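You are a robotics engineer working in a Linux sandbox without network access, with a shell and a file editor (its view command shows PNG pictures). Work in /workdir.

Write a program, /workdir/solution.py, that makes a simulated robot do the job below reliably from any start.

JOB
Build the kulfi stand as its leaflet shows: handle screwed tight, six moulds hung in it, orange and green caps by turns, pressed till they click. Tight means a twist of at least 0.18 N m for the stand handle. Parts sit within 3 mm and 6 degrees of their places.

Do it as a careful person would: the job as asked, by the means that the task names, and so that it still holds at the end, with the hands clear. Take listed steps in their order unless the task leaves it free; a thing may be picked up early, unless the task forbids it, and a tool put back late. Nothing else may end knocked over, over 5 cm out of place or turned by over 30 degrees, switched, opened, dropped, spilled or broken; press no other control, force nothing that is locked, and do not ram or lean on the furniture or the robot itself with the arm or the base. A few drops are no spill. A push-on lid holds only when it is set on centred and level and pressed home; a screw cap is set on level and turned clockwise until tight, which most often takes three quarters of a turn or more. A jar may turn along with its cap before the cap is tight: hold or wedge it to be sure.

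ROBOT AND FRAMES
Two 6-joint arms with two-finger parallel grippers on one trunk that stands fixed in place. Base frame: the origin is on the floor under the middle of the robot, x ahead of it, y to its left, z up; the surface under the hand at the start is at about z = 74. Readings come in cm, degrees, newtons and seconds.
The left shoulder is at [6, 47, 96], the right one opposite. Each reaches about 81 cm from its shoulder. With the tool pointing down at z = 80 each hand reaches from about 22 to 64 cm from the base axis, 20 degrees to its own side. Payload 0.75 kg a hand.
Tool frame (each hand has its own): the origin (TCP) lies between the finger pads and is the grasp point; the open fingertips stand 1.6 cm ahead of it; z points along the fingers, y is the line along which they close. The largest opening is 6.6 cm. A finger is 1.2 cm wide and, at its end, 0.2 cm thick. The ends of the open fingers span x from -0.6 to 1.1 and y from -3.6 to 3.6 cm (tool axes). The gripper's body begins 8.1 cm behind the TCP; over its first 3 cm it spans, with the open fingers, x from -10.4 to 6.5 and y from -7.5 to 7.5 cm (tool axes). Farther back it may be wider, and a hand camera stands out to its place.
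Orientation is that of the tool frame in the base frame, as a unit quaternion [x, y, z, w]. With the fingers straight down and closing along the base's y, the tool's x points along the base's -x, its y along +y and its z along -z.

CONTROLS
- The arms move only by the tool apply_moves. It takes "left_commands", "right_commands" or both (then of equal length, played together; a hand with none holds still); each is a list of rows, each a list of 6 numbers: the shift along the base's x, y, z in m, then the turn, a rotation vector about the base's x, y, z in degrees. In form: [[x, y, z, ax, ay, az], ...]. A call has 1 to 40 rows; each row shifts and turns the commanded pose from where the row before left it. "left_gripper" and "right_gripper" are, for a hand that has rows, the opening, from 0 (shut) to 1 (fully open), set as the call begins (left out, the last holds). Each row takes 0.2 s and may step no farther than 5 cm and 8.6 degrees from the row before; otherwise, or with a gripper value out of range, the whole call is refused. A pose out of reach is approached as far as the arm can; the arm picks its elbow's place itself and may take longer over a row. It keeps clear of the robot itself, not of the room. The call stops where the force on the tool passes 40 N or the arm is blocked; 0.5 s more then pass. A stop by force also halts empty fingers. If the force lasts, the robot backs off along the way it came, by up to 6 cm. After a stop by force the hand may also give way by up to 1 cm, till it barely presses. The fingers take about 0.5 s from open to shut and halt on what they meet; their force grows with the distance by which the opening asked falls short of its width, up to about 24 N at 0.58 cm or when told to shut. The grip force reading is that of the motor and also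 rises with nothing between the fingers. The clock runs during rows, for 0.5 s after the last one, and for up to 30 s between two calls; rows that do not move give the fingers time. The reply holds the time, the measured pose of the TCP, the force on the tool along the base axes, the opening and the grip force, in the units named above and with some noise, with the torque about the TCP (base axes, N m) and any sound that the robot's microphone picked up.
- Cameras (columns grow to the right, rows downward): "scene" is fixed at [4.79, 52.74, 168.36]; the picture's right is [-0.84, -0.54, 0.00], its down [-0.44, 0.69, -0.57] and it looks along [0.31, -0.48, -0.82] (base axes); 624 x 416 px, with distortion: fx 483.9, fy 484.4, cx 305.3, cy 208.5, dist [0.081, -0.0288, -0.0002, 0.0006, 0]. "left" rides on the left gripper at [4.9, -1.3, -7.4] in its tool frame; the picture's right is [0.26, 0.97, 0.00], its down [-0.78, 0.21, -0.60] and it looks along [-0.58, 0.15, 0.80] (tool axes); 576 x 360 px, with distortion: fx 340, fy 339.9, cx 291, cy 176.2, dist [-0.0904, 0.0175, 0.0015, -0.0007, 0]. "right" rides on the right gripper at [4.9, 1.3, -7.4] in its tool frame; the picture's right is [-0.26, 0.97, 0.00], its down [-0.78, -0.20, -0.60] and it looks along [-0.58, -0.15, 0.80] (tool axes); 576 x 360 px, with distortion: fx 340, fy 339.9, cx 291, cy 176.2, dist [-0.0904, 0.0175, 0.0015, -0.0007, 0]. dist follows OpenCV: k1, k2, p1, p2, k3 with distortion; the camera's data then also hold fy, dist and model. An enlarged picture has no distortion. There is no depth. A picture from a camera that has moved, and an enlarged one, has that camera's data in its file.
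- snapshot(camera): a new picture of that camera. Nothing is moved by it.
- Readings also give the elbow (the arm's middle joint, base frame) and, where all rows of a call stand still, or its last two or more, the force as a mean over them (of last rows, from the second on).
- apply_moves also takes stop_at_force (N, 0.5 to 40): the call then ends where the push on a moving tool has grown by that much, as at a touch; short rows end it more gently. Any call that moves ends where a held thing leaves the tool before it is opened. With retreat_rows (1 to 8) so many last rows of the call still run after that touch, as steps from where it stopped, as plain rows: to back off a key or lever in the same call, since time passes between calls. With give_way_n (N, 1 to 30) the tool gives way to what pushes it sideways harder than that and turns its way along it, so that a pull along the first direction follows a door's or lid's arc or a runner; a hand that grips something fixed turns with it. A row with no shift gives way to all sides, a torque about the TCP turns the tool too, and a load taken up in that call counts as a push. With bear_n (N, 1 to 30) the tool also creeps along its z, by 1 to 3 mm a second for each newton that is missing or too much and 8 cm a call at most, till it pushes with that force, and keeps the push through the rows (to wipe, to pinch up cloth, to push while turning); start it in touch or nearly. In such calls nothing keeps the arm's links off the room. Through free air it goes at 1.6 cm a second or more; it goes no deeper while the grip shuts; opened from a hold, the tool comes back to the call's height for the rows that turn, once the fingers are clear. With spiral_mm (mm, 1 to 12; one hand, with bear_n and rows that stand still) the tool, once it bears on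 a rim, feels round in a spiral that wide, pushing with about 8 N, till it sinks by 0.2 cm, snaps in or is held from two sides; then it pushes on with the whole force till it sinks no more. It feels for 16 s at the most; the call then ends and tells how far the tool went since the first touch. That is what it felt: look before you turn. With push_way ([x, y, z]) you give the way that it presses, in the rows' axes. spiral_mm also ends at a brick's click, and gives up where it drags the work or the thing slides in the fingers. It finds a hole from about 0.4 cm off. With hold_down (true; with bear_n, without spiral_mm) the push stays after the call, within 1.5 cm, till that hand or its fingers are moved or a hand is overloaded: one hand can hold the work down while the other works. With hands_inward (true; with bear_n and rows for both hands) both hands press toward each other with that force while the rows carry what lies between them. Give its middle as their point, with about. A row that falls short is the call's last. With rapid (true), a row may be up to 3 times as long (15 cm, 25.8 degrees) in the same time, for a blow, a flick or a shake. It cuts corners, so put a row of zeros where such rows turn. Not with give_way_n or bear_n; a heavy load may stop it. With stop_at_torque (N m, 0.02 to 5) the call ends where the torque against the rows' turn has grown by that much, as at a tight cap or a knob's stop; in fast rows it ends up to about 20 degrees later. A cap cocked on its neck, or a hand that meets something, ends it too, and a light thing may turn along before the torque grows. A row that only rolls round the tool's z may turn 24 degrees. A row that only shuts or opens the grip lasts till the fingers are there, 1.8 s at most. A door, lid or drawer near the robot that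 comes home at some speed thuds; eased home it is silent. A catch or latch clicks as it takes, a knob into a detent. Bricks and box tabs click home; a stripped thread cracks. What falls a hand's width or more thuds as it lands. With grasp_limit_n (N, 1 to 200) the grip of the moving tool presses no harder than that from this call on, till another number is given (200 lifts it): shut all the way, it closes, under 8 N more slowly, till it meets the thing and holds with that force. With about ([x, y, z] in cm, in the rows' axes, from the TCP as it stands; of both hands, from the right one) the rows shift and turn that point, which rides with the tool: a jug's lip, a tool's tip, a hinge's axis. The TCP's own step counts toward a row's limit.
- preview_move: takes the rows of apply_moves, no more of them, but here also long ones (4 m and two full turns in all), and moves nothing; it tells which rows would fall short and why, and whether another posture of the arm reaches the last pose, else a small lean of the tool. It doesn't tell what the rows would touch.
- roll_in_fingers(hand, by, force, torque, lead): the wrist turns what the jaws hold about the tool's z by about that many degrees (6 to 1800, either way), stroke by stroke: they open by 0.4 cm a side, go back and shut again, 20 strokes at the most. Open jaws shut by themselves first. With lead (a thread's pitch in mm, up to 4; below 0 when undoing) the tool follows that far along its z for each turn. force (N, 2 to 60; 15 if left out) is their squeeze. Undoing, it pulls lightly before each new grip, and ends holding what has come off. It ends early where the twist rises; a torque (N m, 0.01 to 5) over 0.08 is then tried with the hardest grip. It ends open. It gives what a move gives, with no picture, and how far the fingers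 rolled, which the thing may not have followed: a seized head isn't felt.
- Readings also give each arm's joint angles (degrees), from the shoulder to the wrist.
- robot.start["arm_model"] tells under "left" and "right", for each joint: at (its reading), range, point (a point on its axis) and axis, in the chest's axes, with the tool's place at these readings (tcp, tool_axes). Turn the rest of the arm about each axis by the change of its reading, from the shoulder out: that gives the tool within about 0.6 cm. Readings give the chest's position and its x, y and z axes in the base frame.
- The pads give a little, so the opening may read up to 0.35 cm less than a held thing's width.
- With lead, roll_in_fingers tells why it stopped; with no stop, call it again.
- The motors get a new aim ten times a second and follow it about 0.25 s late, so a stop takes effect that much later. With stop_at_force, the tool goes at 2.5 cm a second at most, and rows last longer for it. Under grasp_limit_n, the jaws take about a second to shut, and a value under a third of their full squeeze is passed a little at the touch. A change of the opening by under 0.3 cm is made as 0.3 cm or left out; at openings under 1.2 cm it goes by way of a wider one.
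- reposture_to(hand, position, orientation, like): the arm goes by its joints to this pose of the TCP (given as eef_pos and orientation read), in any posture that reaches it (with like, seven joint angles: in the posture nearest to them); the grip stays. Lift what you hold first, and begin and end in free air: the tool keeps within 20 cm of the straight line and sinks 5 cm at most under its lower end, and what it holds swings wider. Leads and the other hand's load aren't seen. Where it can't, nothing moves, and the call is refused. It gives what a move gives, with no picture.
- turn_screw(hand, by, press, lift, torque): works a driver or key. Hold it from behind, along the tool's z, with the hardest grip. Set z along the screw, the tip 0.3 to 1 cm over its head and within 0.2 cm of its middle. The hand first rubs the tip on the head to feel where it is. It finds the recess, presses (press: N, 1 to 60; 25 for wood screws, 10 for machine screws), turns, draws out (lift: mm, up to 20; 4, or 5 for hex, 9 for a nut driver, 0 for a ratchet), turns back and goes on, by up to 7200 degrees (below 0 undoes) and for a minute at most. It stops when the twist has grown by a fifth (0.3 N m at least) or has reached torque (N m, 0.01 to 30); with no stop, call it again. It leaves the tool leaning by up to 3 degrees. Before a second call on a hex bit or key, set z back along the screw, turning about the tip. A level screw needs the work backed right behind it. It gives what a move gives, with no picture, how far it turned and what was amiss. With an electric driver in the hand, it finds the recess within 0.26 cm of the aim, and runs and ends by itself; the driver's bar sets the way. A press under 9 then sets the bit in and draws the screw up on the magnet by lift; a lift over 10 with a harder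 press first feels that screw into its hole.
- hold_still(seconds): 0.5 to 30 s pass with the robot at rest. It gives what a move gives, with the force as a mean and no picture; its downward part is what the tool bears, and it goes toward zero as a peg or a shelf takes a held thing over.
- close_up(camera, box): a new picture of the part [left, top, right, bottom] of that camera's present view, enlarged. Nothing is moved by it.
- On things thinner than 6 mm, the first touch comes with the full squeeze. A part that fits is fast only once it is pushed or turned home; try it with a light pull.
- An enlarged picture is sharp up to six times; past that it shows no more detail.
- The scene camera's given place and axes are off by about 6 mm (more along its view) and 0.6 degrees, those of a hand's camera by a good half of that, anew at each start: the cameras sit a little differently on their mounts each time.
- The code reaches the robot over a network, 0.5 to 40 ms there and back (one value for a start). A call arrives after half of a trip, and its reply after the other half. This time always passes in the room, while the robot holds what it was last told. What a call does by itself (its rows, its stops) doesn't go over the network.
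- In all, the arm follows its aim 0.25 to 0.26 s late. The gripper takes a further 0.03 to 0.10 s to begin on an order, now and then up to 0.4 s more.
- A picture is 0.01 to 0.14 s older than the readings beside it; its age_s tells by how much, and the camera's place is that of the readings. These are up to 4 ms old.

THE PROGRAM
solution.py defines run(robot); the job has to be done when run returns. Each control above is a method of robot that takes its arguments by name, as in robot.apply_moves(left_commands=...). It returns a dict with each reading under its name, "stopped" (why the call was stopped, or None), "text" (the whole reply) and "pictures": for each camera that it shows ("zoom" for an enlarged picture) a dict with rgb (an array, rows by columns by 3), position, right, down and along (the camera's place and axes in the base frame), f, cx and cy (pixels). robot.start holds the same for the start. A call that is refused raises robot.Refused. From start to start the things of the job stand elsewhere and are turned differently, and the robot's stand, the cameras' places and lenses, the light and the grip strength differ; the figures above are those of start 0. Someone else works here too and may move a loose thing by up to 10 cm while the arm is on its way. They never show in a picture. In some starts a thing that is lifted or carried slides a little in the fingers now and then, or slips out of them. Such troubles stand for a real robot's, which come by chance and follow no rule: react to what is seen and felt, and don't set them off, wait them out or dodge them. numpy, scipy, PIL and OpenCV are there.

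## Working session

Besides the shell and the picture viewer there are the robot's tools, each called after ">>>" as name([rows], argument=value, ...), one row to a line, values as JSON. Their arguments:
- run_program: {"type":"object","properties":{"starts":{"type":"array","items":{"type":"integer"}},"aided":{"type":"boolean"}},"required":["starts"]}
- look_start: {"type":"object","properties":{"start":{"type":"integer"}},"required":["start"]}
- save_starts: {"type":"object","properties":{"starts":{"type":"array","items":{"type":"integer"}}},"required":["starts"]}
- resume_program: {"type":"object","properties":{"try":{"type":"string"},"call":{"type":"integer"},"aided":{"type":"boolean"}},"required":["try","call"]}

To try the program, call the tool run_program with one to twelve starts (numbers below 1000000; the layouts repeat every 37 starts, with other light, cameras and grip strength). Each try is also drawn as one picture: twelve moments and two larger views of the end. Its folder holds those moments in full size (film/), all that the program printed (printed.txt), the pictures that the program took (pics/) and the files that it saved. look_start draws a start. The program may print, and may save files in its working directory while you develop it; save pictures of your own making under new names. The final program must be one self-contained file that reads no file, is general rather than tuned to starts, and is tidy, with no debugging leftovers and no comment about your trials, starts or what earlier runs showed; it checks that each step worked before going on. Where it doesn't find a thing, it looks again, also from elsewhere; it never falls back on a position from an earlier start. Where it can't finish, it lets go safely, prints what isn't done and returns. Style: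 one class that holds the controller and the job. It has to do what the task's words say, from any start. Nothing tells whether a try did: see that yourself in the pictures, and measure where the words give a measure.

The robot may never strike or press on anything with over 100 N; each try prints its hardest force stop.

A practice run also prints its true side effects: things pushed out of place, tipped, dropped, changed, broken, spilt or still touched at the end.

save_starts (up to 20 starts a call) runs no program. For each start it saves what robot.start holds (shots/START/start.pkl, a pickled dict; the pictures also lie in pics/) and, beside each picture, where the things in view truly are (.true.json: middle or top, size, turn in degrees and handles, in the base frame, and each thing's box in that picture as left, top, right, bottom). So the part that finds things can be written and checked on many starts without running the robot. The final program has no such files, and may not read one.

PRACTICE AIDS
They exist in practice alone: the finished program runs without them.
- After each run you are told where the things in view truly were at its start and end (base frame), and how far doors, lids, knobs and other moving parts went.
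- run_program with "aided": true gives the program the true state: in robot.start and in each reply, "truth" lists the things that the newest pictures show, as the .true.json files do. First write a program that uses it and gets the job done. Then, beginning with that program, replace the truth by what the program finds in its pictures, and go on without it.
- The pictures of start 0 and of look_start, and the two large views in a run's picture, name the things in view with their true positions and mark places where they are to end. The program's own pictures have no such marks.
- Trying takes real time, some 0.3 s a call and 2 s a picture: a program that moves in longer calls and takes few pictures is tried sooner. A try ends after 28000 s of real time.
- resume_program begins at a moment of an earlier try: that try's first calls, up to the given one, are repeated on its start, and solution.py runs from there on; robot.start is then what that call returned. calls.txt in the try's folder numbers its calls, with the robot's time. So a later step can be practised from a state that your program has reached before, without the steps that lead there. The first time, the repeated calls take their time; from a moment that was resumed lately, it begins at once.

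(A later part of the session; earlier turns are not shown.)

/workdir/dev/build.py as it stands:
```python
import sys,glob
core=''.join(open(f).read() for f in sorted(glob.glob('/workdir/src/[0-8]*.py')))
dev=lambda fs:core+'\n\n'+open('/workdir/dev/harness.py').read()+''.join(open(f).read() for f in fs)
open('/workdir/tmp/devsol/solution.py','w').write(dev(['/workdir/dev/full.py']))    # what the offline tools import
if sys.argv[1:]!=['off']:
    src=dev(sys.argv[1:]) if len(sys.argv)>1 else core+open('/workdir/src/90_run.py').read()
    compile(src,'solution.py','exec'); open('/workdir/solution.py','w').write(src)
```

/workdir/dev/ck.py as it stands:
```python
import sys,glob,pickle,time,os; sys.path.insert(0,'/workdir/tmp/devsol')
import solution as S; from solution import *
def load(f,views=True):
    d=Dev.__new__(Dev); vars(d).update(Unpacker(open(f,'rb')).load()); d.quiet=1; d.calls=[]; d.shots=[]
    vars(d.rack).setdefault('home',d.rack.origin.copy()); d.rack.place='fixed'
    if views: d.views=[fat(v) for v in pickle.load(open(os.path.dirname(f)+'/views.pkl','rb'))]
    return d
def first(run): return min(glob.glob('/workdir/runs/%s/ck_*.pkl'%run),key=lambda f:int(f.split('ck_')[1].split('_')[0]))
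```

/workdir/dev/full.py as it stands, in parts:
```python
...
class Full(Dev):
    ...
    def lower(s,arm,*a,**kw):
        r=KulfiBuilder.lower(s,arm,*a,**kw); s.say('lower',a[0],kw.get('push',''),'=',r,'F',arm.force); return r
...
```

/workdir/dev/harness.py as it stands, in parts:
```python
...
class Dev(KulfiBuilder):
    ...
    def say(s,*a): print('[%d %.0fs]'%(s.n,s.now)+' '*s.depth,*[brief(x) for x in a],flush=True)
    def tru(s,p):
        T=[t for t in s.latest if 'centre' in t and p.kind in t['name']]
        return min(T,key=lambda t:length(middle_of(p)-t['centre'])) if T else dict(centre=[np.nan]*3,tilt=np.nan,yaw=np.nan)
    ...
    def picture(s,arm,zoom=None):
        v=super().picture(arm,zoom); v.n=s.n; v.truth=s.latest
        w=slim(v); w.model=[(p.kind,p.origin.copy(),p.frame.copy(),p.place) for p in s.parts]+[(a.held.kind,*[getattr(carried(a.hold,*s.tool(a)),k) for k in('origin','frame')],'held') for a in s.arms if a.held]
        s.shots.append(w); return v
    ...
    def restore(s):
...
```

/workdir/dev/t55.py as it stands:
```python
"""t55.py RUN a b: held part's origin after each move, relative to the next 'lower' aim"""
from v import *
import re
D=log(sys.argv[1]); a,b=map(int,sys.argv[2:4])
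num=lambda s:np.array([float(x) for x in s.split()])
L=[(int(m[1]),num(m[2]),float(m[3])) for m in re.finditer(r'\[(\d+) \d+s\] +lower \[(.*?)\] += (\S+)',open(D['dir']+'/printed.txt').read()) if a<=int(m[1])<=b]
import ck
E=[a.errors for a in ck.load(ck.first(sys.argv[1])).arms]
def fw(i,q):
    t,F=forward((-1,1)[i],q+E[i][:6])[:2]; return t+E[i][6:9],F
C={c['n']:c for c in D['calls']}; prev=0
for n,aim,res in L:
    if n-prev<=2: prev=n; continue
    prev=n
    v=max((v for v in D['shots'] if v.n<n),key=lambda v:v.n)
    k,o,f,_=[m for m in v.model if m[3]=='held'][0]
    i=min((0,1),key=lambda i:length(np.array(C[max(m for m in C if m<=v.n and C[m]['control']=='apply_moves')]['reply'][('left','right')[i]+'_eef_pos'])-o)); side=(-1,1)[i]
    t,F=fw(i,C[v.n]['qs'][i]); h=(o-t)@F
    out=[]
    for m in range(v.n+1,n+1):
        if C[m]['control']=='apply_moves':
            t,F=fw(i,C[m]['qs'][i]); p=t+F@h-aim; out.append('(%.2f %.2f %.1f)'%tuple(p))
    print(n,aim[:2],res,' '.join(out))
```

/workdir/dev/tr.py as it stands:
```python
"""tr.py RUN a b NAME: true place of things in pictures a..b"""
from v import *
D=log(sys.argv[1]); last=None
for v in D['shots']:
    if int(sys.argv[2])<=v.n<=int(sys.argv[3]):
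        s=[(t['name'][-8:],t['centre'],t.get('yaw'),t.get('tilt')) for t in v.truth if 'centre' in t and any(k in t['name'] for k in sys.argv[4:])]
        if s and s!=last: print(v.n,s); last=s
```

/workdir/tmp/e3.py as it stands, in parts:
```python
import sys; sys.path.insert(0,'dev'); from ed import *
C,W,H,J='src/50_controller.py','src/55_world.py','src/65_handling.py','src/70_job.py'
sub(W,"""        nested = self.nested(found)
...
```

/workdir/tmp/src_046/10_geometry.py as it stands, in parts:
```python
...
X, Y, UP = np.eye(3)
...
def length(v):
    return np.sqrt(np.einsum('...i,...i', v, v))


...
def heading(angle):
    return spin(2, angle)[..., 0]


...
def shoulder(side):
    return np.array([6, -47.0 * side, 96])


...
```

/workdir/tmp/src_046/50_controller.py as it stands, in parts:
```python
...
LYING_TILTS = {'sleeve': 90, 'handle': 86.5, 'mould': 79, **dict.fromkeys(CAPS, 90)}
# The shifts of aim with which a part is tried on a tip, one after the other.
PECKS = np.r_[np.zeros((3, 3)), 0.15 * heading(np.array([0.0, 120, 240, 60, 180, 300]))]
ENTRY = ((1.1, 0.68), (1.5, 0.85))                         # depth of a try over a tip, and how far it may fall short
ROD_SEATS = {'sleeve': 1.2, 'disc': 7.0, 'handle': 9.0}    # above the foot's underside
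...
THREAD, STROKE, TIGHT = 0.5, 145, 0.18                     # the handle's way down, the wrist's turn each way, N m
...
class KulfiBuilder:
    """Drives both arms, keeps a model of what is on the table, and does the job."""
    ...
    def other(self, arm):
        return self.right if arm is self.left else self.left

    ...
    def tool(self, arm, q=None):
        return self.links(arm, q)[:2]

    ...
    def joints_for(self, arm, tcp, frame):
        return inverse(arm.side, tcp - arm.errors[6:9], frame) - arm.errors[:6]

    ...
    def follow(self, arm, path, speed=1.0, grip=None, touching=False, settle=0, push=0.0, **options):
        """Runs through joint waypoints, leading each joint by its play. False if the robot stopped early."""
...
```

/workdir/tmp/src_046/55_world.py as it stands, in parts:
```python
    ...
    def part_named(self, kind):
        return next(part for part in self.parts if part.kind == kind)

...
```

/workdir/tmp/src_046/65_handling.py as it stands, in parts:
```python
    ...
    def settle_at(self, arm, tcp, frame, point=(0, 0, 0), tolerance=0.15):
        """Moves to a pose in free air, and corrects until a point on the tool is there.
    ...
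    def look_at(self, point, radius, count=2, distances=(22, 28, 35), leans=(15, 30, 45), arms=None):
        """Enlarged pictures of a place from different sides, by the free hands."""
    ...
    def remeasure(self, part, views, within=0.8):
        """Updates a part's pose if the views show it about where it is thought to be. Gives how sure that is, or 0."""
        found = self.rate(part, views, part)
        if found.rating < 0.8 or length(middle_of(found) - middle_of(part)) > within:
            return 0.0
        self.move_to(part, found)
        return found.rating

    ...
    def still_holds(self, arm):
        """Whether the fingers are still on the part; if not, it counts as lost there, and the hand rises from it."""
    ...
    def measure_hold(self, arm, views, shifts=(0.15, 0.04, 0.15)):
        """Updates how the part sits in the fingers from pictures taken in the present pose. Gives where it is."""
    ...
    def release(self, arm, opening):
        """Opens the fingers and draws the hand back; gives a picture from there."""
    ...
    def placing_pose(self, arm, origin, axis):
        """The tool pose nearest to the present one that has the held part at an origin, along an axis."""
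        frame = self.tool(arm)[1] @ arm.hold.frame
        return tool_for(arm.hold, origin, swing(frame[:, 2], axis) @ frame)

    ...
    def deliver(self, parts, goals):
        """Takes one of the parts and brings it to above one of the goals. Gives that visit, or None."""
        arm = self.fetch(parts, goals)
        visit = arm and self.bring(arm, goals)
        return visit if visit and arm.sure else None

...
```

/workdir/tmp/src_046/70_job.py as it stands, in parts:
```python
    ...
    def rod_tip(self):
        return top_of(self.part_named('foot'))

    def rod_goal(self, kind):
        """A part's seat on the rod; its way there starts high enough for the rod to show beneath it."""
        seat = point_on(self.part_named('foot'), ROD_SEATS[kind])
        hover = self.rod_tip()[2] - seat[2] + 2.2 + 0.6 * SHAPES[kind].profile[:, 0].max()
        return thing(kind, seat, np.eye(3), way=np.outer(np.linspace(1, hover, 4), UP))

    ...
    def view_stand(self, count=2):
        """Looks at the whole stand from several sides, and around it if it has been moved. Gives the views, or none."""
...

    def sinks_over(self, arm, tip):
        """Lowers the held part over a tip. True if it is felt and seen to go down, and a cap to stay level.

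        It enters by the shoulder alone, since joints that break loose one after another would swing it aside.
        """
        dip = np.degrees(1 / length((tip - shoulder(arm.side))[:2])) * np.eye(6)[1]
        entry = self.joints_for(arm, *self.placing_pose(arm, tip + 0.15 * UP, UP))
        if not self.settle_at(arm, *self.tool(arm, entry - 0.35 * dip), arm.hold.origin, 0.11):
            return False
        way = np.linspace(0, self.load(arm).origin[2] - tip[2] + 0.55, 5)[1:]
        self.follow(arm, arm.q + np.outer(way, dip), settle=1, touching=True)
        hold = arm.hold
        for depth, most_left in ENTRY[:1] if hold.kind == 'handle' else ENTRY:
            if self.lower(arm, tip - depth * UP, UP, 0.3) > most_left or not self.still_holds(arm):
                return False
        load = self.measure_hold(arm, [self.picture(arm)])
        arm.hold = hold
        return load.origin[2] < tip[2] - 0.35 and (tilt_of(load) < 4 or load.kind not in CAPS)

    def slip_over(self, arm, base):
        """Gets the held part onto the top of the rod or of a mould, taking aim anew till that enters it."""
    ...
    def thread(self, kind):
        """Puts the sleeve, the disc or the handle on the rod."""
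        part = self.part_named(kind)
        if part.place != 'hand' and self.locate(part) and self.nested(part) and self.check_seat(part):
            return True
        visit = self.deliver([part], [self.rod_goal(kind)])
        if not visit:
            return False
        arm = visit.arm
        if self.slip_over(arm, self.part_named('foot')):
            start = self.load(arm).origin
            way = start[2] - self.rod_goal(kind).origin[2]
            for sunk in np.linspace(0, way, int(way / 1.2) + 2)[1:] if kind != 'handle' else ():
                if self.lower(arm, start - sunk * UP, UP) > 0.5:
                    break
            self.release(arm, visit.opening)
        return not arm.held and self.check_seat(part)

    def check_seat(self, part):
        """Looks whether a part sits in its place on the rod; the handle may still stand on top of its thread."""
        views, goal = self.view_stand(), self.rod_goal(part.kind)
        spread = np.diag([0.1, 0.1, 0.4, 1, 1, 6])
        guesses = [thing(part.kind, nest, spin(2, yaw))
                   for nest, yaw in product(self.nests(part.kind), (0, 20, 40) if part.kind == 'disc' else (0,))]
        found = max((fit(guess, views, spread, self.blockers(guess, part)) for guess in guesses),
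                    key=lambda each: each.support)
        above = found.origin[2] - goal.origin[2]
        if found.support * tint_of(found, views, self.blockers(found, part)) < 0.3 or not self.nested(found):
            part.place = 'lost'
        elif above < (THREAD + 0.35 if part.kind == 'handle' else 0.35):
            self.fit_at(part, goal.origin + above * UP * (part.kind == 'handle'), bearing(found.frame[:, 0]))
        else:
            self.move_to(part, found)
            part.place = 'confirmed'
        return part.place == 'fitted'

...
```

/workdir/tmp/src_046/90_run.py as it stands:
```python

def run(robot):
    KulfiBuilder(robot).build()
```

```bash
cd /workdir/dev && for r in 048_start133 048_start134 048_start135 048_start136 048_start137 048_start138 048_start139 047_start126 047_start129; do a=$(grep -m1 "> thread disc" ../runs/$r/printed.txt | sed 's/\[\([0-9]*\).*/\1/'); b=$(grep -m1 "> thread handle" ../runs/$r/printed.txt | sed 's/\[\([0-9]*\).*/\1/'); echo $r; python3 t55.py $r $a $b | awk '{n=split($0,p,"("); print p[1] "(" p[n-2] "(" p[n-1] "(" p[n]}'; done
```

```text
048_start133
219 [33.86 -0.15] 0.62 (0.05 0.16 1.6) (0.10 0.13 1.1) (0.15 0.25 0.6)
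236 [33.84 -0.14] 0.72 (0.00 0.15 1.9) (-0.14 -0.02 0.9) (0.02 0.19 0.7)
256 [33.85 -0.13] 0.49 (0.01 0.10 1.6) (-0.14 -0.04 1.0) (0.03 0.10 0.5)
261 [33.9  -0.05] 0.78 ((261 [33.9  -0.05] 0.78 (0.02 0.04 0.8)
324 [33.83  0.  ] 0.19 (-0.02 0.01 1.4) (0.04 -0.14 1.3) (-0.06 0.02 0.2)
329 [33.87 -0.07] 0.77 ((329 [33.87 -0.07] 0.77 (0.08 -0.10 0.8)
048_start134
238 [38.84 -4.56] 0.29 (-0.02 0.05 1.5) (0.01 0.09 1.1) (0.07 0.08 0.3)
243 [38.97 -4.54] 0.73 ((243 [38.97 -4.54] 0.73 (0.04 0.07 0.7)
048_start135
244 [38.71 -3.72] 0.16 (0.04 0.08 1.6) (-0.08 -0.16 0.8) (0.09 0.00 0.2)
249 [38.8  -3.74] 0.61 ((249 [38.8  -3.74] 0.61 (-0.02 0.05 0.6)
048_start136
239 [38.94 -4.47] 0.33 (0.01 0.09 1.9) (-0.03 -0.08 1.0) (-0.07 0.06 0.4)
244 [38.92 -4.5 ] 0.63 ((244 [38.92 -4.5 ] 0.63 (0.04 0.04 0.6)
048_start137
245 [33.72 -0.07] 0.89 (0.08 0.10 1.6) (-0.04 -0.08 1.2) (0.14 0.18 1.0)
264 [33.65 -0.03] 0.3 (-0.01 0.13 1.7) (-0.07 0.03 1.0) (-0.04 0.11 0.4)
269 [33.62  0.07] 0.27 ((269 [33.62  0.07] 0.27 (0.01 0.09 0.3)
048_start138
224 [44.72  9.95] 1.1 (-0.05 0.14 1.8) (-0.06 0.17 1.1) (0.15 0.42 1.1)
242 [44.73 10.03] 0.72 (0.03 0.03 1.7) (-0.02 -0.11 0.9) (0.17 0.11 0.7)
261 [44.74 10.05] 0.72 (-0.01 0.14 1.5) (-0.01 -0.03 0.8) (0.14 0.10 0.7)
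284 [44.97 10.03] 1.13 (0.00 0.26 1.9) (-0.04 0.19 1.3) (0.07 0.41 1.3)
303 [44.73 10.2 ] 1.14 (-0.05 0.06 1.5) (-0.03 0.08 1.2) (0.07 0.20 1.2)
320 [44.68  9.92] 0.64 (-0.00 0.08 1.6) (-0.03 0.04 1.1) (0.22 0.20 0.7)
339 [44.83 10.23] 1.13 (-0.01 0.15 1.7) (0.02 0.12 1.1) (0.15 0.33 1.1)
356 [44.58 10.15] 1.1 (0.12 0.05 1.6) (0.11 0.01 1.1) (0.22 0.15 1.1)
373 [44.88  9.98] 0.37 (0.13 0.10 1.6) (-0.03 0.02 0.5) (0.08 0.10 0.4)
378 [45.01 10.14] 0.94 ((378 [45.01 10.14] 0.94 (0.16 0.28 0.9)
048_start139
231 [33.03  1.75] 0.03 (0.02 0.18 1.9) (-0.05 0.06 0.7) (0.12 0.13 0.0)
236 [33.14  1.87] 0.1 ((236 [33.14  1.87] 0.1 (-0.03 -0.01 0.1)
301 [32.98  1.97] 0.69 (0.02 -0.11 2.0) (0.01 -0.08 1.2) (0.08 -0.05 0.7)
318 [32.96  1.9 ] 0.55 (0.08 -0.02 1.5) (0.12 0.03 1.1) (0.08 -0.11 0.6)
337 [33.    1.92] 0.39 (-0.01 -0.18 1.7) (-0.11 0.05 0.7) (0.02 -0.05 0.4)
342 [33.    1.87] 0.5 ((342 [33.    1.87] 0.5 (0.00 -0.01 0.5)
403 [32.98  1.93] 0.31 (-0.02 0.06 1.4) (-0.07 0.12 0.8) (0.05 -0.02 0.4)
408 [33.01  1.82] 0.54 ((408 [33.01  1.82] 0.54 (0.03 0.00 0.5)
477 [32.97  1.93] 0.01 (-0.01 -0.17 1.9) (-0.12 -0.01 0.6) (-0.01 -0.06 0.0)
482 [32.98  1.85] 0.58 ((482 [32.98  1.85] 0.58 (0.01 -0.02 0.6)
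561 [32.94  1.96] 0.17 (0.09 -0.18 1.8) (-0.07 0.06 0.7) (0.09 -0.02 0.2)
566 [32.96  1.89] 0.66 ((566 [32.96  1.89] 0.66 (0.05 -0.04 0.7)
047_start126
224 [43.01 13.56] 1.12 (0.07 0.01 1.6) (0.11 -0.10 1.2) (0.23 0.22 1.1)
241 [42.97 13.59] 0.57 (0.11 0.06 1.9) (0.08 -0.04 1.3) (0.11 -0.08 0.6)
266 [43.02 13.6 ] 0.65 (0.03 0.04 1.6) (-0.14 -0.16 1.1) (-0.03 0.01 0.6)
287 [43.19 13.54] 1.09 (-0.08 -0.02 1.4) (-0.12 -0.04 1.4) (0.08 0.28 1.1)
308 [42.97 13.67] 0.56 (0.01 0.05 1.3) (0.01 0.01 1.3) (0.08 -0.07 0.6)
333 [43.   13.47] 1.02 (0.05 0.01 1.6) (-0.03 -0.09 1.3) (-0.06 0.08 1.0)
354 [43.1  13.62] 0.43 (0.05 0.14 1.5) (0.03 0.07 1.4) (-0.06 -0.06 0.5)
379 [42.79 13.34] 1.75 (0.02 0.02 1.7) (0.03 0.17 2.0) (0.16 0.30 1.7)
399 [42.99 13.16] 1.52 (-0.04 0.08 1.6) (0.06 0.32 2.0) (0.13 0.27 1.5)
432 [42.99 13.28] 0.45 (0.03 -0.03 1.4) (0.08 0.09 1.4) (0.03 0.00 0.4)
437 [43.06 13.32] 1.15 ((437 [43.06 13.32] 1.15 (0.05 0.06 1.1)
047_start129
261 [38.23 -4.04] 0.68 (0.01 0.03 1.6) (-0.02 -0.01 0.9) (0.10 0.14 0.7)
278 [38.15 -4.4 ] 1.14 (0.01 0.05 1.5) (-0.06 -0.02 1.2) (0.03 0.09 1.2)
297 [38.24 -4.02] 0.65 (0.11 0.08 1.6) (-0.05 -0.05 0.8) (0.12 0.16 0.7)
318 [38.37 -4.17] 0.82 (-0.03 0.02 1.6) (-0.06 -0.05 1.3) (0.07 0.26 0.8)
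353 [38.28 -4.01] 0.55 (0.04 -0.05 1.4) (-0.02 -0.13 0.9) (-0.01 0.10 0.6)
358 [38.32 -3.96] 0.5 ((358 [38.32 -3.96] 0.5 (0.04 0.02 0.5)
```

```bash
cd /workdir && cat > dev/x12.py <<'E'
SWAYS = np.r_[np.zeros((1, 3)), 0.4 * heading(np.array([0.0, 180, 300, 120, 240, 60]))]
class Sway(Full):
    def work_down(s,arm,origin,most):
        R=[]
        for shift in SWAYS:
            R.append(KulfiBuilder.lower(s,arm,origin+shift,UP,0.3))
            if R[-1]<most or R[-1]>1.0 and most>0.46: break
        s.say('SWAY',most,np.round(R,2),'F',arm.force)
        return R[-1]<most
    def sinks_over(s,arm,tip):
        dip = np.degrees(1 / length((tip - shoulder(arm.side))[:2])) * np.eye(6)[1]
        entry = s.joints_for(arm, *s.placing_pose(arm, tip + 0.15 * UP, UP))
        if not s.settle_at(arm, *s.tool(arm, entry - 0.35 * dip), arm.hold.origin, 0.11): return False
        way = np.linspace(0, s.load(arm).origin[2] - tip[2] + 0.55, 5)[1:]
        s.follow(arm, arm.q + np.outer(way, dip), settle=1, touching=True)
        hold=arm.hold
        if not s.work_down(arm,tip-1.1*UP,0.5): return False
        load = s.measure_hold(arm, [s.picture(arm)]); arm.hold = hold
        return load.origin[2] < tip[2] - 0.35
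def experiment(d):
    d.__class__=Sway; d.last_ck=1e9; d.restore()
    part=d.part_named('disc')
    for k in range(5):
        visit=d.deliver([part],[d.rod_goal('disc')])
        if not visit: break
        arm=visit.arm
        if not d.slip_over(arm,d.part_named('foot')): continue
        start=d.load(arm).origin; seat=d.rod_goal('disc').origin[2]
        ok=d.work_down(arm,np.r_[start[:2],seat+0.8],0.45) and d.work_down(arm,np.r_[start[:2],seat],0.45)
        d.release(arm,visit.opening)
        d.remeasure(part,[d.picture(arm)],2.5); part.place='confirmed'
        d.say('RESULT',ok,d.tru(part)['centre'],d.tru(d.part_named('foot'))['centre'])
E
python3 dev/build.py dev/full.py dev/x12.py; for s in 132 133 134 136 138 139; do ls runs/048_start$s | grep disc | tr '\n' ' '; echo $s; done
```

```text
ck_240_disc.pkl ck_667_disc.pkl 132
ck_182_disc.pkl ck_282_disc.pkl 133
ck_201_disc.pkl 134
ck_206_disc.pkl 136
ck_180_disc.pkl 138
ck_197_disc.pkl ck_258_disc.pkl ck_365_disc.pkl ck_429_disc.pkl ck_504_disc.pkl ck_624_disc.pkl 139
```

>>> resume_program(try="048_start132", call=240, aided=true)

```text
start 132: the program ran to its end; ended at 596 s after 343 calls; force stops 0; side effects: none; picture: runs/049_start132/film.png
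truly, at the start (base frame, cm): kulfi stand foot middle [50.5, -0.3, 79.1], turned -53.0 degrees; black sleeve middle [39.3, 32.7, 77.7], turned -76.0 degrees; holed disc middle [63.9, -34.7, 75.8], turned -165.0 degrees; kulfi mould middle [51.1, 40.3, 76.0], turned 177.0 degrees; kulfi mould middle [57.3, 40.0, 78.3], turned -165.0 degrees; kulfi mould middle [68.4, 36.2, 79.1], turned -70.0 degrees; kulfi mould middle [52.0, 22.0, 79.5], turned 90.0 degrees; kulfi mould middle [60.0, 22.0, 79.5], turned 90.0 degrees; kulfi mould middle [68.0, 22.0, 79.5], turned 90.0 degrees; stand handle middle [40.4, 18.8, 76.1], turned 75.0 degrees; orange cap middle [39.5, -23.5, 75.6], turned -96.0 degrees; green cap middle [42.1, -37.8, 75.6], turned 90.0 degrees; orange cap middle [39.0, -30.5, 75.6], turned 84.0 degrees; green cap middle [50.5, -16.2, 75.3], turned 48.0 degrees; orange cap middle [49.2, -30.0, 75.6], turned 90.0 degrees; green cap middle [49.3, -37.8, 75.6], turned 90.0 degrees
truly, at the end (base frame, cm): kulfi stand foot middle [43.6, -8.2, 79.1], turned -51.0 degrees; black sleeve middle [43.6, -8.2, 78.1], turned -32.0 degrees; holed disc middle [43.6, -8.3, 82.0], turned -136.0 degrees; kulfi mould middle [51.1, 40.3, 76.0], turned 176.0 degrees; kulfi mould middle [57.3, 40.0, 78.3], turned -165.0 degrees; kulfi mould middle [68.4, 36.2, 79.1], turned -70.0 degrees; kulfi mould middle [52.0, 22.0, 79.5], turned 90.0 degrees; kulfi mould middle [60.0, 22.0, 79.5], turned 90.0 degrees; kulfi mould middle [68.0, 22.0, 79.5], turned 90.0 degrees; stand handle middle [40.4, 18.8, 76.1], turned 75.0 degrees; orange cap middle [39.5, -23.5, 75.6], turned -96.0 degrees; green cap middle [42.1, -37.8, 75.6], turned 90.0 degrees; orange cap middle [39.0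, -30.5, 75.6], turned 84.0 degrees; green cap middle [44.2, -27.1, 75.6], turned 132.0 degrees; orange cap middle [49.2, -30.0, 75.6], turned 90.0 degrees; green cap middle [49.3, -37.8, 75.6], turned 90.0 degrees
```

>>> resume_program(try="048_start139", call=197, aided=true)

```text
start 139: the program ran to its end; ended at 558 s after 326 calls; force stops 0; side effects: none; picture: runs/050_start139/film.png
truly, at the start (base frame, cm): kulfi stand foot middle [38.7, 5.2, 79.1], turned -39.0 degrees; black sleeve middle [39.4, 24.8, 77.7], turned -173.0 degrees; holed disc middle [56.3, -17.8, 75.8], turned 3.0 degrees; kulfi mould middle [44.7, 34.7, 79.5], turned 88.0 degrees; kulfi mould middle [55.3, 40.5, 79.1], turned -146.0 degrees; kulfi mould middle [63.0, 41.0, 79.1], turned -20.0 degrees; kulfi mould middle [44.4, 26.7, 79.5], turned 88.0 degrees; kulfi mould middle [52.4, 26.3, 79.5], turned 88.0 degrees; kulfi mould middle [60.4, 26.0, 79.5], turned 88.0 degrees; stand handle middle [32.4, 30.9, 75.9], turned -163.0 degrees; orange cap middle [28.6, -12.1, 75.3], turned 89.0 degrees; green cap middle [32.3, -32.8, 75.6], turned 90.0 degrees; orange cap middle [32.3, -25.0, 75.6], turned 90.0 degrees; green cap middle [40.5, -14.7, 75.6], turned 85.0 degrees; orange cap middle [39.5, -25.0, 75.6], turned 90.0 degrees; green cap middle [41.4, -35.3, 75.6], turned -112.0 degrees
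truly, at the end (base frame, cm): kulfi stand foot middle [33.4, 1.4, 79.1], turned -45.0 degrees; black sleeve middle [33.4, 1.3, 78.1], turned 49.0 degrees; holed disc middle [33.4, 1.4, 82.0], turned 46.0 degrees; kulfi mould middle [44.7, 34.7, 79.5], turned 88.0 degrees; kulfi mould middle [55.3, 40.5, 79.1], turned -146.0 degrees; kulfi mould middle [63.0, 41.0, 79.1], turned -20.0 degrees; kulfi mould middle [44.4, 26.7, 79.5], turned 88.0 degrees; kulfi mould middle [52.4, 26.3, 79.5], turned 88.0 degrees; kulfi mould middle [60.4, 26.0, 79.5], turned 88.0 degrees; stand handle middle [32.4, 30.9, 75.9], turned -161.0 degrees; orange cap middle [28.6, -12.1, 75.3], turned 89.0 degrees; green cap middle [32.3, -32.8, 75.6], turned 90.0 degrees; green cap middle [40.5, -14.7, 75.6], turned 85.0 degrees; orange cap middle [39.5, -25.0, 75.6], turned 90.0 degrees; green cap middle [41.4, -35.3, 75.6], turned -112.0 degrees; cap board middle [45.5, -25.0, 74.4], turned -90.0 degrees
```

```bash
cd /workdir; for r in 049_start132 050_start139; do echo $r; grep "SWAY\|RESULT" runs/$r/printed.txt | sed 's/  */ /g' | cut -c1-110; done
```

```text
049_start132
[287 331s] SWAY 0.50 [0.74 0.72 0.47] F [ 5.4 3.2 -1.5]
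[294 336s] SWAY 0.45 [0.85 0.59 0.34] F [ 7.2 5.9 -3.8]
[298 339s] SWAY 0.45 [0.46 0.35] F [-8. -6.4 0. ]
[305 343s] RESULT True [43.00, -8.70 ..3] [43.00, -8.70 ..3]
[343 384s] SWAY 0.50 [0.53 0.6 0.34] F [10.3 9.4 -3.8]
[358 395s] SWAY 0.45 * F [-8.1 -9.6 2.3]
[365 399s] RESULT False [43.30, -8.50 ..3] [43.30, -8.50 ..3]
[400 438s] SWAY 0.50 [0.35] F [-0.8 -1. 0.9]
[415 450s] SWAY 0.45 * F [-13.9 -14.3 7.5]
[422 454s] RESULT False [43.40, -8.50 ..3] [43.30, -8.50 ..3]
[465 491s] SWAY 0.50 * F [-10.3 -10.8 1.2]
[488 512s] SWAY 0.50 [1.08] F [ 0.9 -0.4 15.1]
[506 530s] SWAY 0.50 [0.39] F [0. 0.1 0.2]
[519 540s] SWAY 0.45 [0.87 0.85 0.71 0.69 0.69 0.37] F [ 9.8 9.7 -0.6]
[525 544s] SWAY 0.45 [0.6 0.64 0.28] F [ 9.6 8.7 -5. ]
[532 548s] RESULT True [43.50, -8.40 ..3] [43.50, -8.30 ..3]
[565 584s] SWAY 0.50 [0.43] F [ 0. -1.1 1.1]
[574 591s] SWAY 0.45 [0.9 0.86 0.59 0.36] F [-6.9 -5.2 -0.9]
[576 592s] SWAY 0.45 [0.08] F [-2.2 -2.3 0. ]
[583 596s] RESULT True [43.60, -8.30 ..3] [43.60, -8.20 ..3]
050_start139
[231 280s] SWAY 0.50 [0.03] F [ 0. -0.6 -1.3]
[246 290s] SWAY 0.45 * F [ -8.2 -16.5 4.7]
[253 294s] RESULT False [33.20, 1.60 ..3] [33.20, 1.60 ..3]
[292 337s] SWAY 0.50 [1.06] F [-0.7 -0.8 16. ]
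[310 359s] SWAY 0.50 [1.] F [-0.2 1.7 16.7]
[329 381s] SWAY 0.50 [0.11] F [ 0.2 0.8 -0.3]
[338 388s] SWAY 0.45 [1.31 1.16 1.13 0.16] F [-4.8 8.7 -0.2]
[340 389s] SWAY 0.45 [0.26] F [ 2.7 -5.2 7.1]
[347 393s] RESULT True [33.20, 1.60 ..3] [33.30, 1.60 ..3]
[387 436s] SWAY 0.50 [0.63 0.63 0.45] F [ 6.1 -7.9 -3.6]
[402 447s] SWAY 0.45 * F [ 0.5 -4. 10.8]
[409 450s] RESULT False [33.30, 1.50 ..3] [33.30, 1.50 ..3]
[446 490s] SWAY 0.50 [0.43] F [-0.6 1.2 1.7]
[461 500s] SWAY 0.45 * F [ 3.5 -7.9 -0.3]
[468 504s] RESULT False [33.30, 1.50 ..3] [33.30, 1.40 ..3]
[501 544s] SWAY 0.50 [0.38] F [ 0.4 -1.1 1.7]
[516 555s] SWAY 0.45 * F [ 3.9 -7.9 -1.2]
[523 558s] RESULT False [33.40, 1.40 ..3] [33.40, 1.40 ..3]
```

```bash
cd /workdir && for r in 049_start132 050_start139; do echo $r; grep -B1 "RESULT" runs/$r/printed.txt | grep rate| sed 's/  */ /g' | cut -c1-110; done; cd dev; python3 tr.py 049_start132 240 600 disc | cut -c1-70 | awk '{printf "%s %s %s %s | ", $1,$4,$5,$6}'; echo;  python3 tr.py 050_start139 197 600 disc | cut -c1-70 | awk '{printf "%s %s %s %s | ", $1,$4,$5,$6}'
```

```text
049_start132
[305 343s] rate disc[43.4 -8.36 82.03] t0.1 s0.90 r2.06 n176 [0.4 0.34 0.03]
[365 399s] rate disc[43.76 -8.1 82.01] t0.4 s0.94 r2.13 n173 [0.46 0.4 0.01]
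[422 454s] rate disc[43.79 -8.08 83.62] t0.2 s0.93 r2.11 n167 [0.39 0.42 0.02]
[532 548s] rate disc[43.87 -7.99 82.03] t0.2 s0.89 r2.03 n171 [0.37 0.41 0.03]
[583 596s] rate disc[44.1 -7.87 82.02] t0.2 s0.92 r2.08 n163 [0.5 0.43 0.02]
050_start139
[253 294s] rate disc[33.07 1.88 82.08] t0.2 s0.94 r2.14 n181 [-0.13 0.28 0.08]
[347 393s] rate disc[32.96 1.98 82.31] t0.2 s0.94 r2.14 n168 [-0.24 0.38 0.31]
[409 450s] rate disc[32.96 1.86 82.31] t0.3 s0.94 r2.13 n177 [-0.34 0.36 0.31]
[468 504s] rate disc[33.05 1.83 82.32] t0.3 s0.92 r2.10 n174 [-0.25 0.33 0.32]
[523 558s] rate disc[33.07 1.78 82.33] t0.3 s0.95 r2.15 n169 [-0.33 0.38 0.33]
244 [63.9, -34.7, 75.8], | 263 [63.8, -34.7, 80.5], | 266 [43.0, -8.7, 92.9], | 288 [43.0, -8.7, 84.5], | 304 [43.0, -8.7, 82.0], | 321 [43.0, -8.7, 87.9], | 325 [43.1, -8.6, 93.9], | 331 [43.1, -8.6, 94.0], | 344 [43.1, -8.7, 84.4], | 364 [43.3, -8.5, 82.0], | 379 [43.5, -8.5, 87.8], | 386 [43.0, -8.7, 93.1], | 401 [43.3, -8.5, 84.4], | 421 [43.4, -8.5, 83.6], | 436 [43.3, -8.4, 89.3], | 439 [43.3, -8.3, 93.1], | 442 [43.4, -8.3, 93.2], | 468 [43.2, -8.4, 93.4], | 471 [43.2, -8.4, 93.5], | 491 [43.4, -8.4, 93.3], | 498 [43.4, -8.4, 93.4], | 507 [43.4, -8.4, 84.4], | 531 [43.5, -8.4, 82.0], | 548 [43.4, -8.2, 87.7], | 551 [43.4, -8.3, 92.9], | 554 [43.4, -8.2, 93.1], | 566 [43.5, -8.3, 84.4], | 582 [43.6, -8.3, 82.0], | 
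201 [56.3, -17.8, 75.8], | 214 [56.4, -17.7, 80.5], | 219 [33.2, 1.5, 93.2], | 225 [33.1, 1.6, 93.2], | 232 [33.2, 1.5, 84.1], | 252 [33.2, 1.6, 82.0], | 270 [33.3, 1.5, 87.8], | 273 [33.4, 1.1, 92.9], | 277 [33.4, 1.1, 93.0], | 295 [33.5, 1.6, 93.7], | 313 [33.2, 1.4, 93.6], | 321 [33.2, 1.4, 93.7], | 330 [33.3, 1.6, 83.6], | 346 [33.2, 1.6, 82.0], | 363 [33.2, 1.6, 87.8], | 367 [33.3, 1.4, 93.5], | 373 [33.3, 1.4, 93.6], | 388 [33.2, 1.5, 84.5], | 408 [33.3, 1.5, 82.0], | 425 [33.3, 1.3, 87.9], | 428 [33.3, 1.6, 93.1], | 447 [33.3, 1.4, 84.5], | 467 [33.3, 1.5, 82.0], | 484 [33.3, 1.5, 88.0], | 487 [33.2, 1.4, 93.0], | 490 [33.2, 1.4, 93.1], | 502 [33.4, 1.4, 84.4], | 522 [33.4, 1.4, 82.0], | 
```

```bash
cd /workdir && cat > tmp/e.py <<'E'
import sys; sys.path.insert(0,'dev'); from ed import *
sub('src/50_controller.py',"ENTRY = ((1.1","SWAYS = np.r_[np.zeros((1, 3)), 0.4 * heading(np.array([0.0, 180, 300, 120, 240, 60]))]\nENTRY = ((1.1")
sub('src/50_controller.py',"# The shifts of aim with which a part is tried on a tip, one after the other.","# The shifts of aim with which a part is tried on a tip, and those with which the disc is worked down the rod.")
sub('src/70_job.py',"    def sinks_over(self, arm, tip):",'''    def work_down(self, arm, origin, most_left):
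        """Lowers the held part to near a place. The disc is swayed where the rod catches on a step in its bore."""
        for shift in SWAYS:
            if self.lower(arm, origin + shift, UP, 0.3) + 0.4 * length(shift) < most_left:
                return True
            if arm.hold.kind != 'disc' or self.load(arm).origin[2] > self.rod_tip()[2] - 0.2:
                break
        return False

    def sinks_over(self, arm, tip):''')
sub('src/70_job.py',"            if self.lower(arm, tip - depth * UP, UP, 0.3) > most_left or not self.still_holds(arm):","            if not (self.work_down(arm, tip - depth * UP, most_left) and self.still_holds(arm)):")
sub('src/70_job.py',"                if self.lower(arm, start - sunk * UP, UP) > 0.5:","                if not self.work_down(arm, start - sunk * UP, 0.5):")
sub('src/70_job.py','''        """Looks whether a part sits in its place on the rod; the handle may still stand on top of its thread."""
        views, goal = self.view_stand(), self.rod_goal(part.kind)
        spread = np.diag([0.1, 0.1, 0.4, 1, 1, 6])
''','''        """Looks whether a part sits in its place on the rod; the handle may still stand on top of its thread."""
        hides_foot = part.kind == 'disc'
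        views = self.look_at(part.origin, 11, 2, (28, 35, 42), (35, 50, 62)) if hides_foot else self.view_stand()
        goal, spread = self.rod_goal(part.kind), np.diag([0.1 + 0.3 * hides_foot] * 2 + [0.4, 1, 1, 6])
''')
sub('src/70_job.py',"        elif above < (THREAD + 0.35 if part.kind == 'handle' else 0.35):","        elif above < MOST_ABOVE[part.kind]:")
E
python3 tmp/e.py; grep -n "THREAD" src/*.py; grep -n "^def fit" -A45 src/40_finding.py src/30_pictures.py | cut -d- -f3- | head -70
```

```text
src/50_controller.py:27:THREAD, STROKE, TIGHT = 0.5, 145, 0.18                     # the handle's way down, the wrist's turn each way, N m
src/40_finding.py:174:def fit(guess, views, spread, blockers=(), riders=()):
    """The pose near the guess whose outline, with that of the riders given in its frame, matches the views best.

    The columns of spread are the guess's independent uncertainties (shift, turn). The result's support is the
    share of its visible outline that lies on an edge, and its evidence that outline's count of points.
    """
    part, moved = nudged(guess, np.zeros(6)), np.zeros(spread.shape[1])
    extent = length(fixed_edges(part.kind, 1.0)[0] - UP * part.shape.height / 2).max()
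    wander = max(length(spread[:3].T).max(), np.radians(length(spread[3:].T).max()) * extent / 2)
    chance = np.random.default_rng(0)
    for stage in (1, 0.5, 0, 0, 0):
        profiles = [p for view in views if (p := edge_profiles(part, riders, view, blockers, 3 * wander * stage + 0.1))]
        if not profiles:
            return thing(part.kind, guess.origin, guess.frame, support=0.0, evidence=0)
        slopes = np.concatenate([p.slopes for p in profiles]) @ spread
        if stage:
            moved = moved + best_change(profiles, slopes, moved, stage, wander, chance)
        else:
            change, matched = refined_change(profiles, slopes, moved)
            moved = moved + change
        part = nudged(guess, spread @ moved)
    return thing(part.kind, part.origin, part.frame, support=matched.mean(), evidence=len(matched))


def best_change(profiles, slopes, moved, stage, wander, chance):
    """A coarse fit: tries ever closer sets of pose changes against the blurred edge profiles."""
    best = np.zeros((1, len(moved)))
    spans = np.concatenate([np.full(len(p.clean), p.span) for p in profiles])
    starts = np.cumsum(2 * spans + 1) - spans - 1
    for width in stage * np.array([1.2, 0.7, 0.4, 0.2, 0.1]):
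        table = []
        for p in profiles:
            edge = p.clean ** 2 / (p.clean ** 2 + 1.5 ** 2) * (0.6 + 0.4 * p.clean / (p.clean + 6))
            edge = edge * (p.contrast >= 0.9 * ndimage.maximum_filter1d(p.contrast, 5, axis=1))
            sigma = max(1.5, 0.4 * width * wander * p.scale)
            table.append(ndimage.gaussian_filter1d(edge, sigma, axis=1).ravel() * sigma ** 0.7)
        tries = np.r_[best, (best[:, None] + width * chance.normal(size=(len(best), 600 // len(best), len(moved))))
                      .reshape(-1, len(moved))]
        cells = np.clip(np.rint(2 * tries @ slopes.T).astype(int), -spans, spans) + starts
        merit = np.concatenate(table)[cells].mean(1) * (1 - 0.008 * ((tries + moved) ** 2).sum(1))
        best = tries[np.argsort(-merit)[:10]]
    return best[0]


def refined_change(profiles, slopes, moved):
    """A least-squares step to the nearest edges, and how well each point matches; each picture may be a little off."""
```

```bash
cd /workdir && cat > tmp/e.py <<'E'
import sys; sys.path.insert(0,'dev'); from ed import *
sub('src/70_job.py',"MOST_ABOVE[part.kind]","THREAD + 0.35")
sub('src/70_job.py','''        hides_foot = part.kind == 'disc'
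        views = self.look_at(part.origin, 11, 2, (28, 35, 42), (35, 50, 62)) if hides_foot else self.view_stand()
        goal, spread = self.rod_goal(part.kind), np.diag([0.1 + 0.3 * hides_foot] * 2 + [0.4, 1, 1, 6])
''','''        goal, hides_foot = self.rod_goal(part.kind), part.kind == 'disc'
        views = self.look_at(goal.origin, 11, 2, (28, 35, 42), (35, 50, 62)) if hides_foot else self.view_stand()
        spread = np.diag([0.4 if hides_foot else 0.1] * 2 + [0.4, 1, 1, 6])
''')
E
python3 tmp/e.py; W=170 ./q 047 127 905 1075 | grep -v "travel\|rate \|grip = True" | head -70
```

```text
[922 1183s] measure_hold = mould[47.14 17.04 86.98] t2.9 s0.70 off[-0.06 -0.06 0.08] tilt1
[925 1188s] resync left
[926 1188s] measure_hold = mould[43.06 -2.59 87.94] t1.1 s0.69 off[-0.14 -0.19 0.24] tilt2
[926 1188s] bring = visit(left lean18 tilt18 az-105 c0.87 o5.3)
[934 1204s] resync right
[935 1204s] measure_hold = mould[43.31 -2.26 87.91] t2.1 s0.64 off[0.11 0.14 0.21] tilt2
[935 1204s] measure_stand = True
[935 1204s] > put left mould[42.56 -3.12 80.43] t0.0 5.30
[935 1204s] > enters_hole left mould[42.56 -3.12 80.43] t0.0
[939 1208s] lower [42.56 -3.12 80.13] = 1.11 F [3.2 -4.5 -0.3]
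[941 1209s] enters_hole = False
[941 1209s] put = False
[941 1209s] hang_mould = False
[947 1216s] measure_stand = True
[947 1216s] > set_down left [mould[47. 16.83 79.5] t0.0, mould[47.02 24.83 79.5] t0.0 ..55]
[948 1216s] measure_hold = mould[43.28 -2.54 88.06] t2.7 s0.65 off[-0.02 -0.24 0.16] tilt2
[953 1229s] measure_hold = mould[47.13 24.89 87.17] t0.7 s0.61 off[0.03 -0.21 0.17] tilt1
[953 1229s] bring = visit(left lean19 tilt19 az165 c0.24 o5.8)
[953 1229s] > put left mould[47.02 24.83 79.5] t0.0 5.80
[953 1229s] > enters_hole left mould[47.02 24.83 79.5] t0.0
[957 1233s] lower [47.02 24.83 79.2] = 0.22 F [1.5 -0.8 1.]
[958 1233s] measure_hold = mould[47.42 24.68 83.67] t4.4 s0.63 off[0.32 -0.22 0.17] tilt1
[958 1233s] enters_hole = True
[962 1236s] lower [47.02 24.83 75.05] = 0.38 F [1. -2.2 5.4]
[968 1241s] put = True
[968 1241s] set_down = True
[968 1241s] > hang_mould
[968 1241s] > fetch [mould[47.1 24.85 79.94] t0.5] [mould[42.83 -2.76 80.05] t0.0]
[968 1241s] plan_move = plan(1.47 visit(left lean20 tilt20 az174 c0.24 o5.8) -> visit(left lean20 tilt20 az-105 c0.69 o5.3))
[968 1241s] > take mould[47.1 24.85 79.94] t0.5 visit(left lean20 tilt20 az174 c0.24 o5.8)
[984 1255s] measure_hold = mould[47.69 24.66 87.06] t8.1 s0.68 off[0.49 -0.34 0.16] tilt1
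[987 1261s] resync left
[988 1261s] measure_hold = mould[42.87 -2.28 86.87] t4.8 s0.64 off[0.17 0.62 0.07] tilt8
[988 1261s] bring = visit(left lean27 tilt27 az-105 c0.53 o5.3)
[996 1276s] measure_hold = mould[42.87 -2.79 87.] t7.5 s0.64 off[0.17 0.11 0.2] tilt8
[996 1276s] measure_stand = True
[996 1276s] > put left mould[42.79 -2.31 80.17] t0.0 5.30
[996 1276s] > enters_hole left mould[42.79 -2.31 80.17] t0.0
[1000 1280s] lower [42.79 -2.31 79.87] = -0.15 F [2.7 -1.7 0.5]
[1001 1280s] measure_hold = mould[42.73 -2.24 83.98] t12.4 s0.64 off[0.13 0.66 0.18] tilt0
[1003 1282s] enters_hole = False
[1003 1282s] put = False
[1003 1282s] hang_mould = False
[1009 1288s] measure_stand = True
[1009 1288s] > hang_mould
[1009 1288s] > fetch [mould[47.1 24.87 79.83] t0.5] [mould[42.84 -2.77 80.06] t0.0]
[1010 1288s] measure_hold = mould[42.81 -2.44 87.] t5.8 s0.67 off[0.11 0.56 0.3] tilt8
[1015 1297s] measure_hold = mould[42.87 -2.59 87.61] t1.4 s0.69 off[0.07 0.71 0.21] tilt13
[1015 1297s] bring = visit(left lean32 tilt32 az-106 c0.86 o5.3)
[1021 1307s] measure_hold = mould[42.86 -3.14 87.58] t12.9 s0.59 off[0.06 0.16 0.18] tilt13
[1021 1307s] measure_stand = True
[1021 1307s] > put left mould[42.92 -2.23 80.4] t0.0 5.30
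[1021 1307s] > enters_hole left mould[42.92 -2.23 80.4] t0.0
[1025 1312s] lower [42.92 -2.23 80.1] = 0.31 F [2.6 -3.2 -2.1]
[1026 1312s] measure_hold = mould[42.82 -2.34 84.4] t11.9 s0.65 off[0.12 0.56 0.2] tilt0
[1028 1313s] enters_hole = False
[1028 1313s] put = False
[1028 1313s] hang_mould = False
[1034 1322s] resync right
[1035 1322s] measure_stand = True
[1035 1322s] > set_down left [mould[47. 16.83 79.5] t0.0, mould[47.02 24.83 79.5] t0.0 ..55]
[1036 1322s] measure_hold = mould[42.94 -2.54 87.33] t0.6 s0.65 off[0.14 0.66 -0.07] tilt13
[1041 1331s] measure_hold = mould[47.15 24.8 87.03] t0.6 s0.68 off[0.55 0.4 0.03] tilt13
[1041 1331s] bring = visit(left lean32 tilt32 az-137 c0.36 o5.8)
[1041 1331s] > put left mould[47.02 24.83 79.5] t0.0 5.79
[1041 1331s] > enters_hole left mould[47.02 24.83 79.5] t0.0
[1045 1335s] lower [47.02 24.83 79.2] = 1.42 F [1.9 6.4 18.1]
[1047 1336s] enters_hole = False
[1047 1336s] put = False
[1047 1336s] set_down = False
```

```bash
cd /workdir && cat > dev/t56.py <<'E'
import re,glob,numpy as np,sys
for f in sorted(glob.glob('/workdir/runs/0*_start*/printed.txt')):
    if f.split('/')[3][:3] not in sys.argv[1:]: continue
    T=[(int(m[1]),float(m[2]),int(m[4]),float(m[3])) for m in re.finditer(r'\[(\d+) \d+s\] +measure_hold = mould\[.*?\] t(\S+) s(\S+) .*tilt(\d+)',open(f).read())]
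    bad=['%d:%.0f/%d'%(n,a,b) for n,a,b,s in T if abs(a-b)>4.5]
    print(f.split('/')[3],len(T),'s%.2f'%np.mean([t[3] for t in T]) if T else '',' '.join(bad[:12]),len(re.findall('enters_hole = False',open(f).read())))
E
python3 dev/t56.py 046 047 048; cd dev; python3 v.py 047_start127 984 988 1001 1015
```

```text
046_start119 32 s0.66  2
046_start120 32 s0.66  2
046_start121 33 s0.64  2
046_start122 33 s0.66 862:5/0 2
046_start123 35 s0.66  2
046_start143 44 s0.67  2
047_start124 27 s0.62  1
047_start125 26 s0.63  0
047_start126 24 s0.64  0
047_start127 50 s0.63 984:8/1 1001:12/0 1015:1/13 1026:12/0 1036:1/13 1041:1/13 1048:0/15 1051:0/14 5
047_start128 26 s0.61  0
047_start129 24 s0.68  0
047_start130 0   0
047_start131 28 s0.66  0
048_start132 32 s0.67  0
048_start133 25 s0.67  0
048_start134 27 s0.67  1
048_start135 28 s0.66  0
048_start136 27 s0.65  0
048_start137 24 s0.69 454:7/0 0
048_start138 32 s0.66 611:6/0 0
048_start139 24 s0.68  0
```

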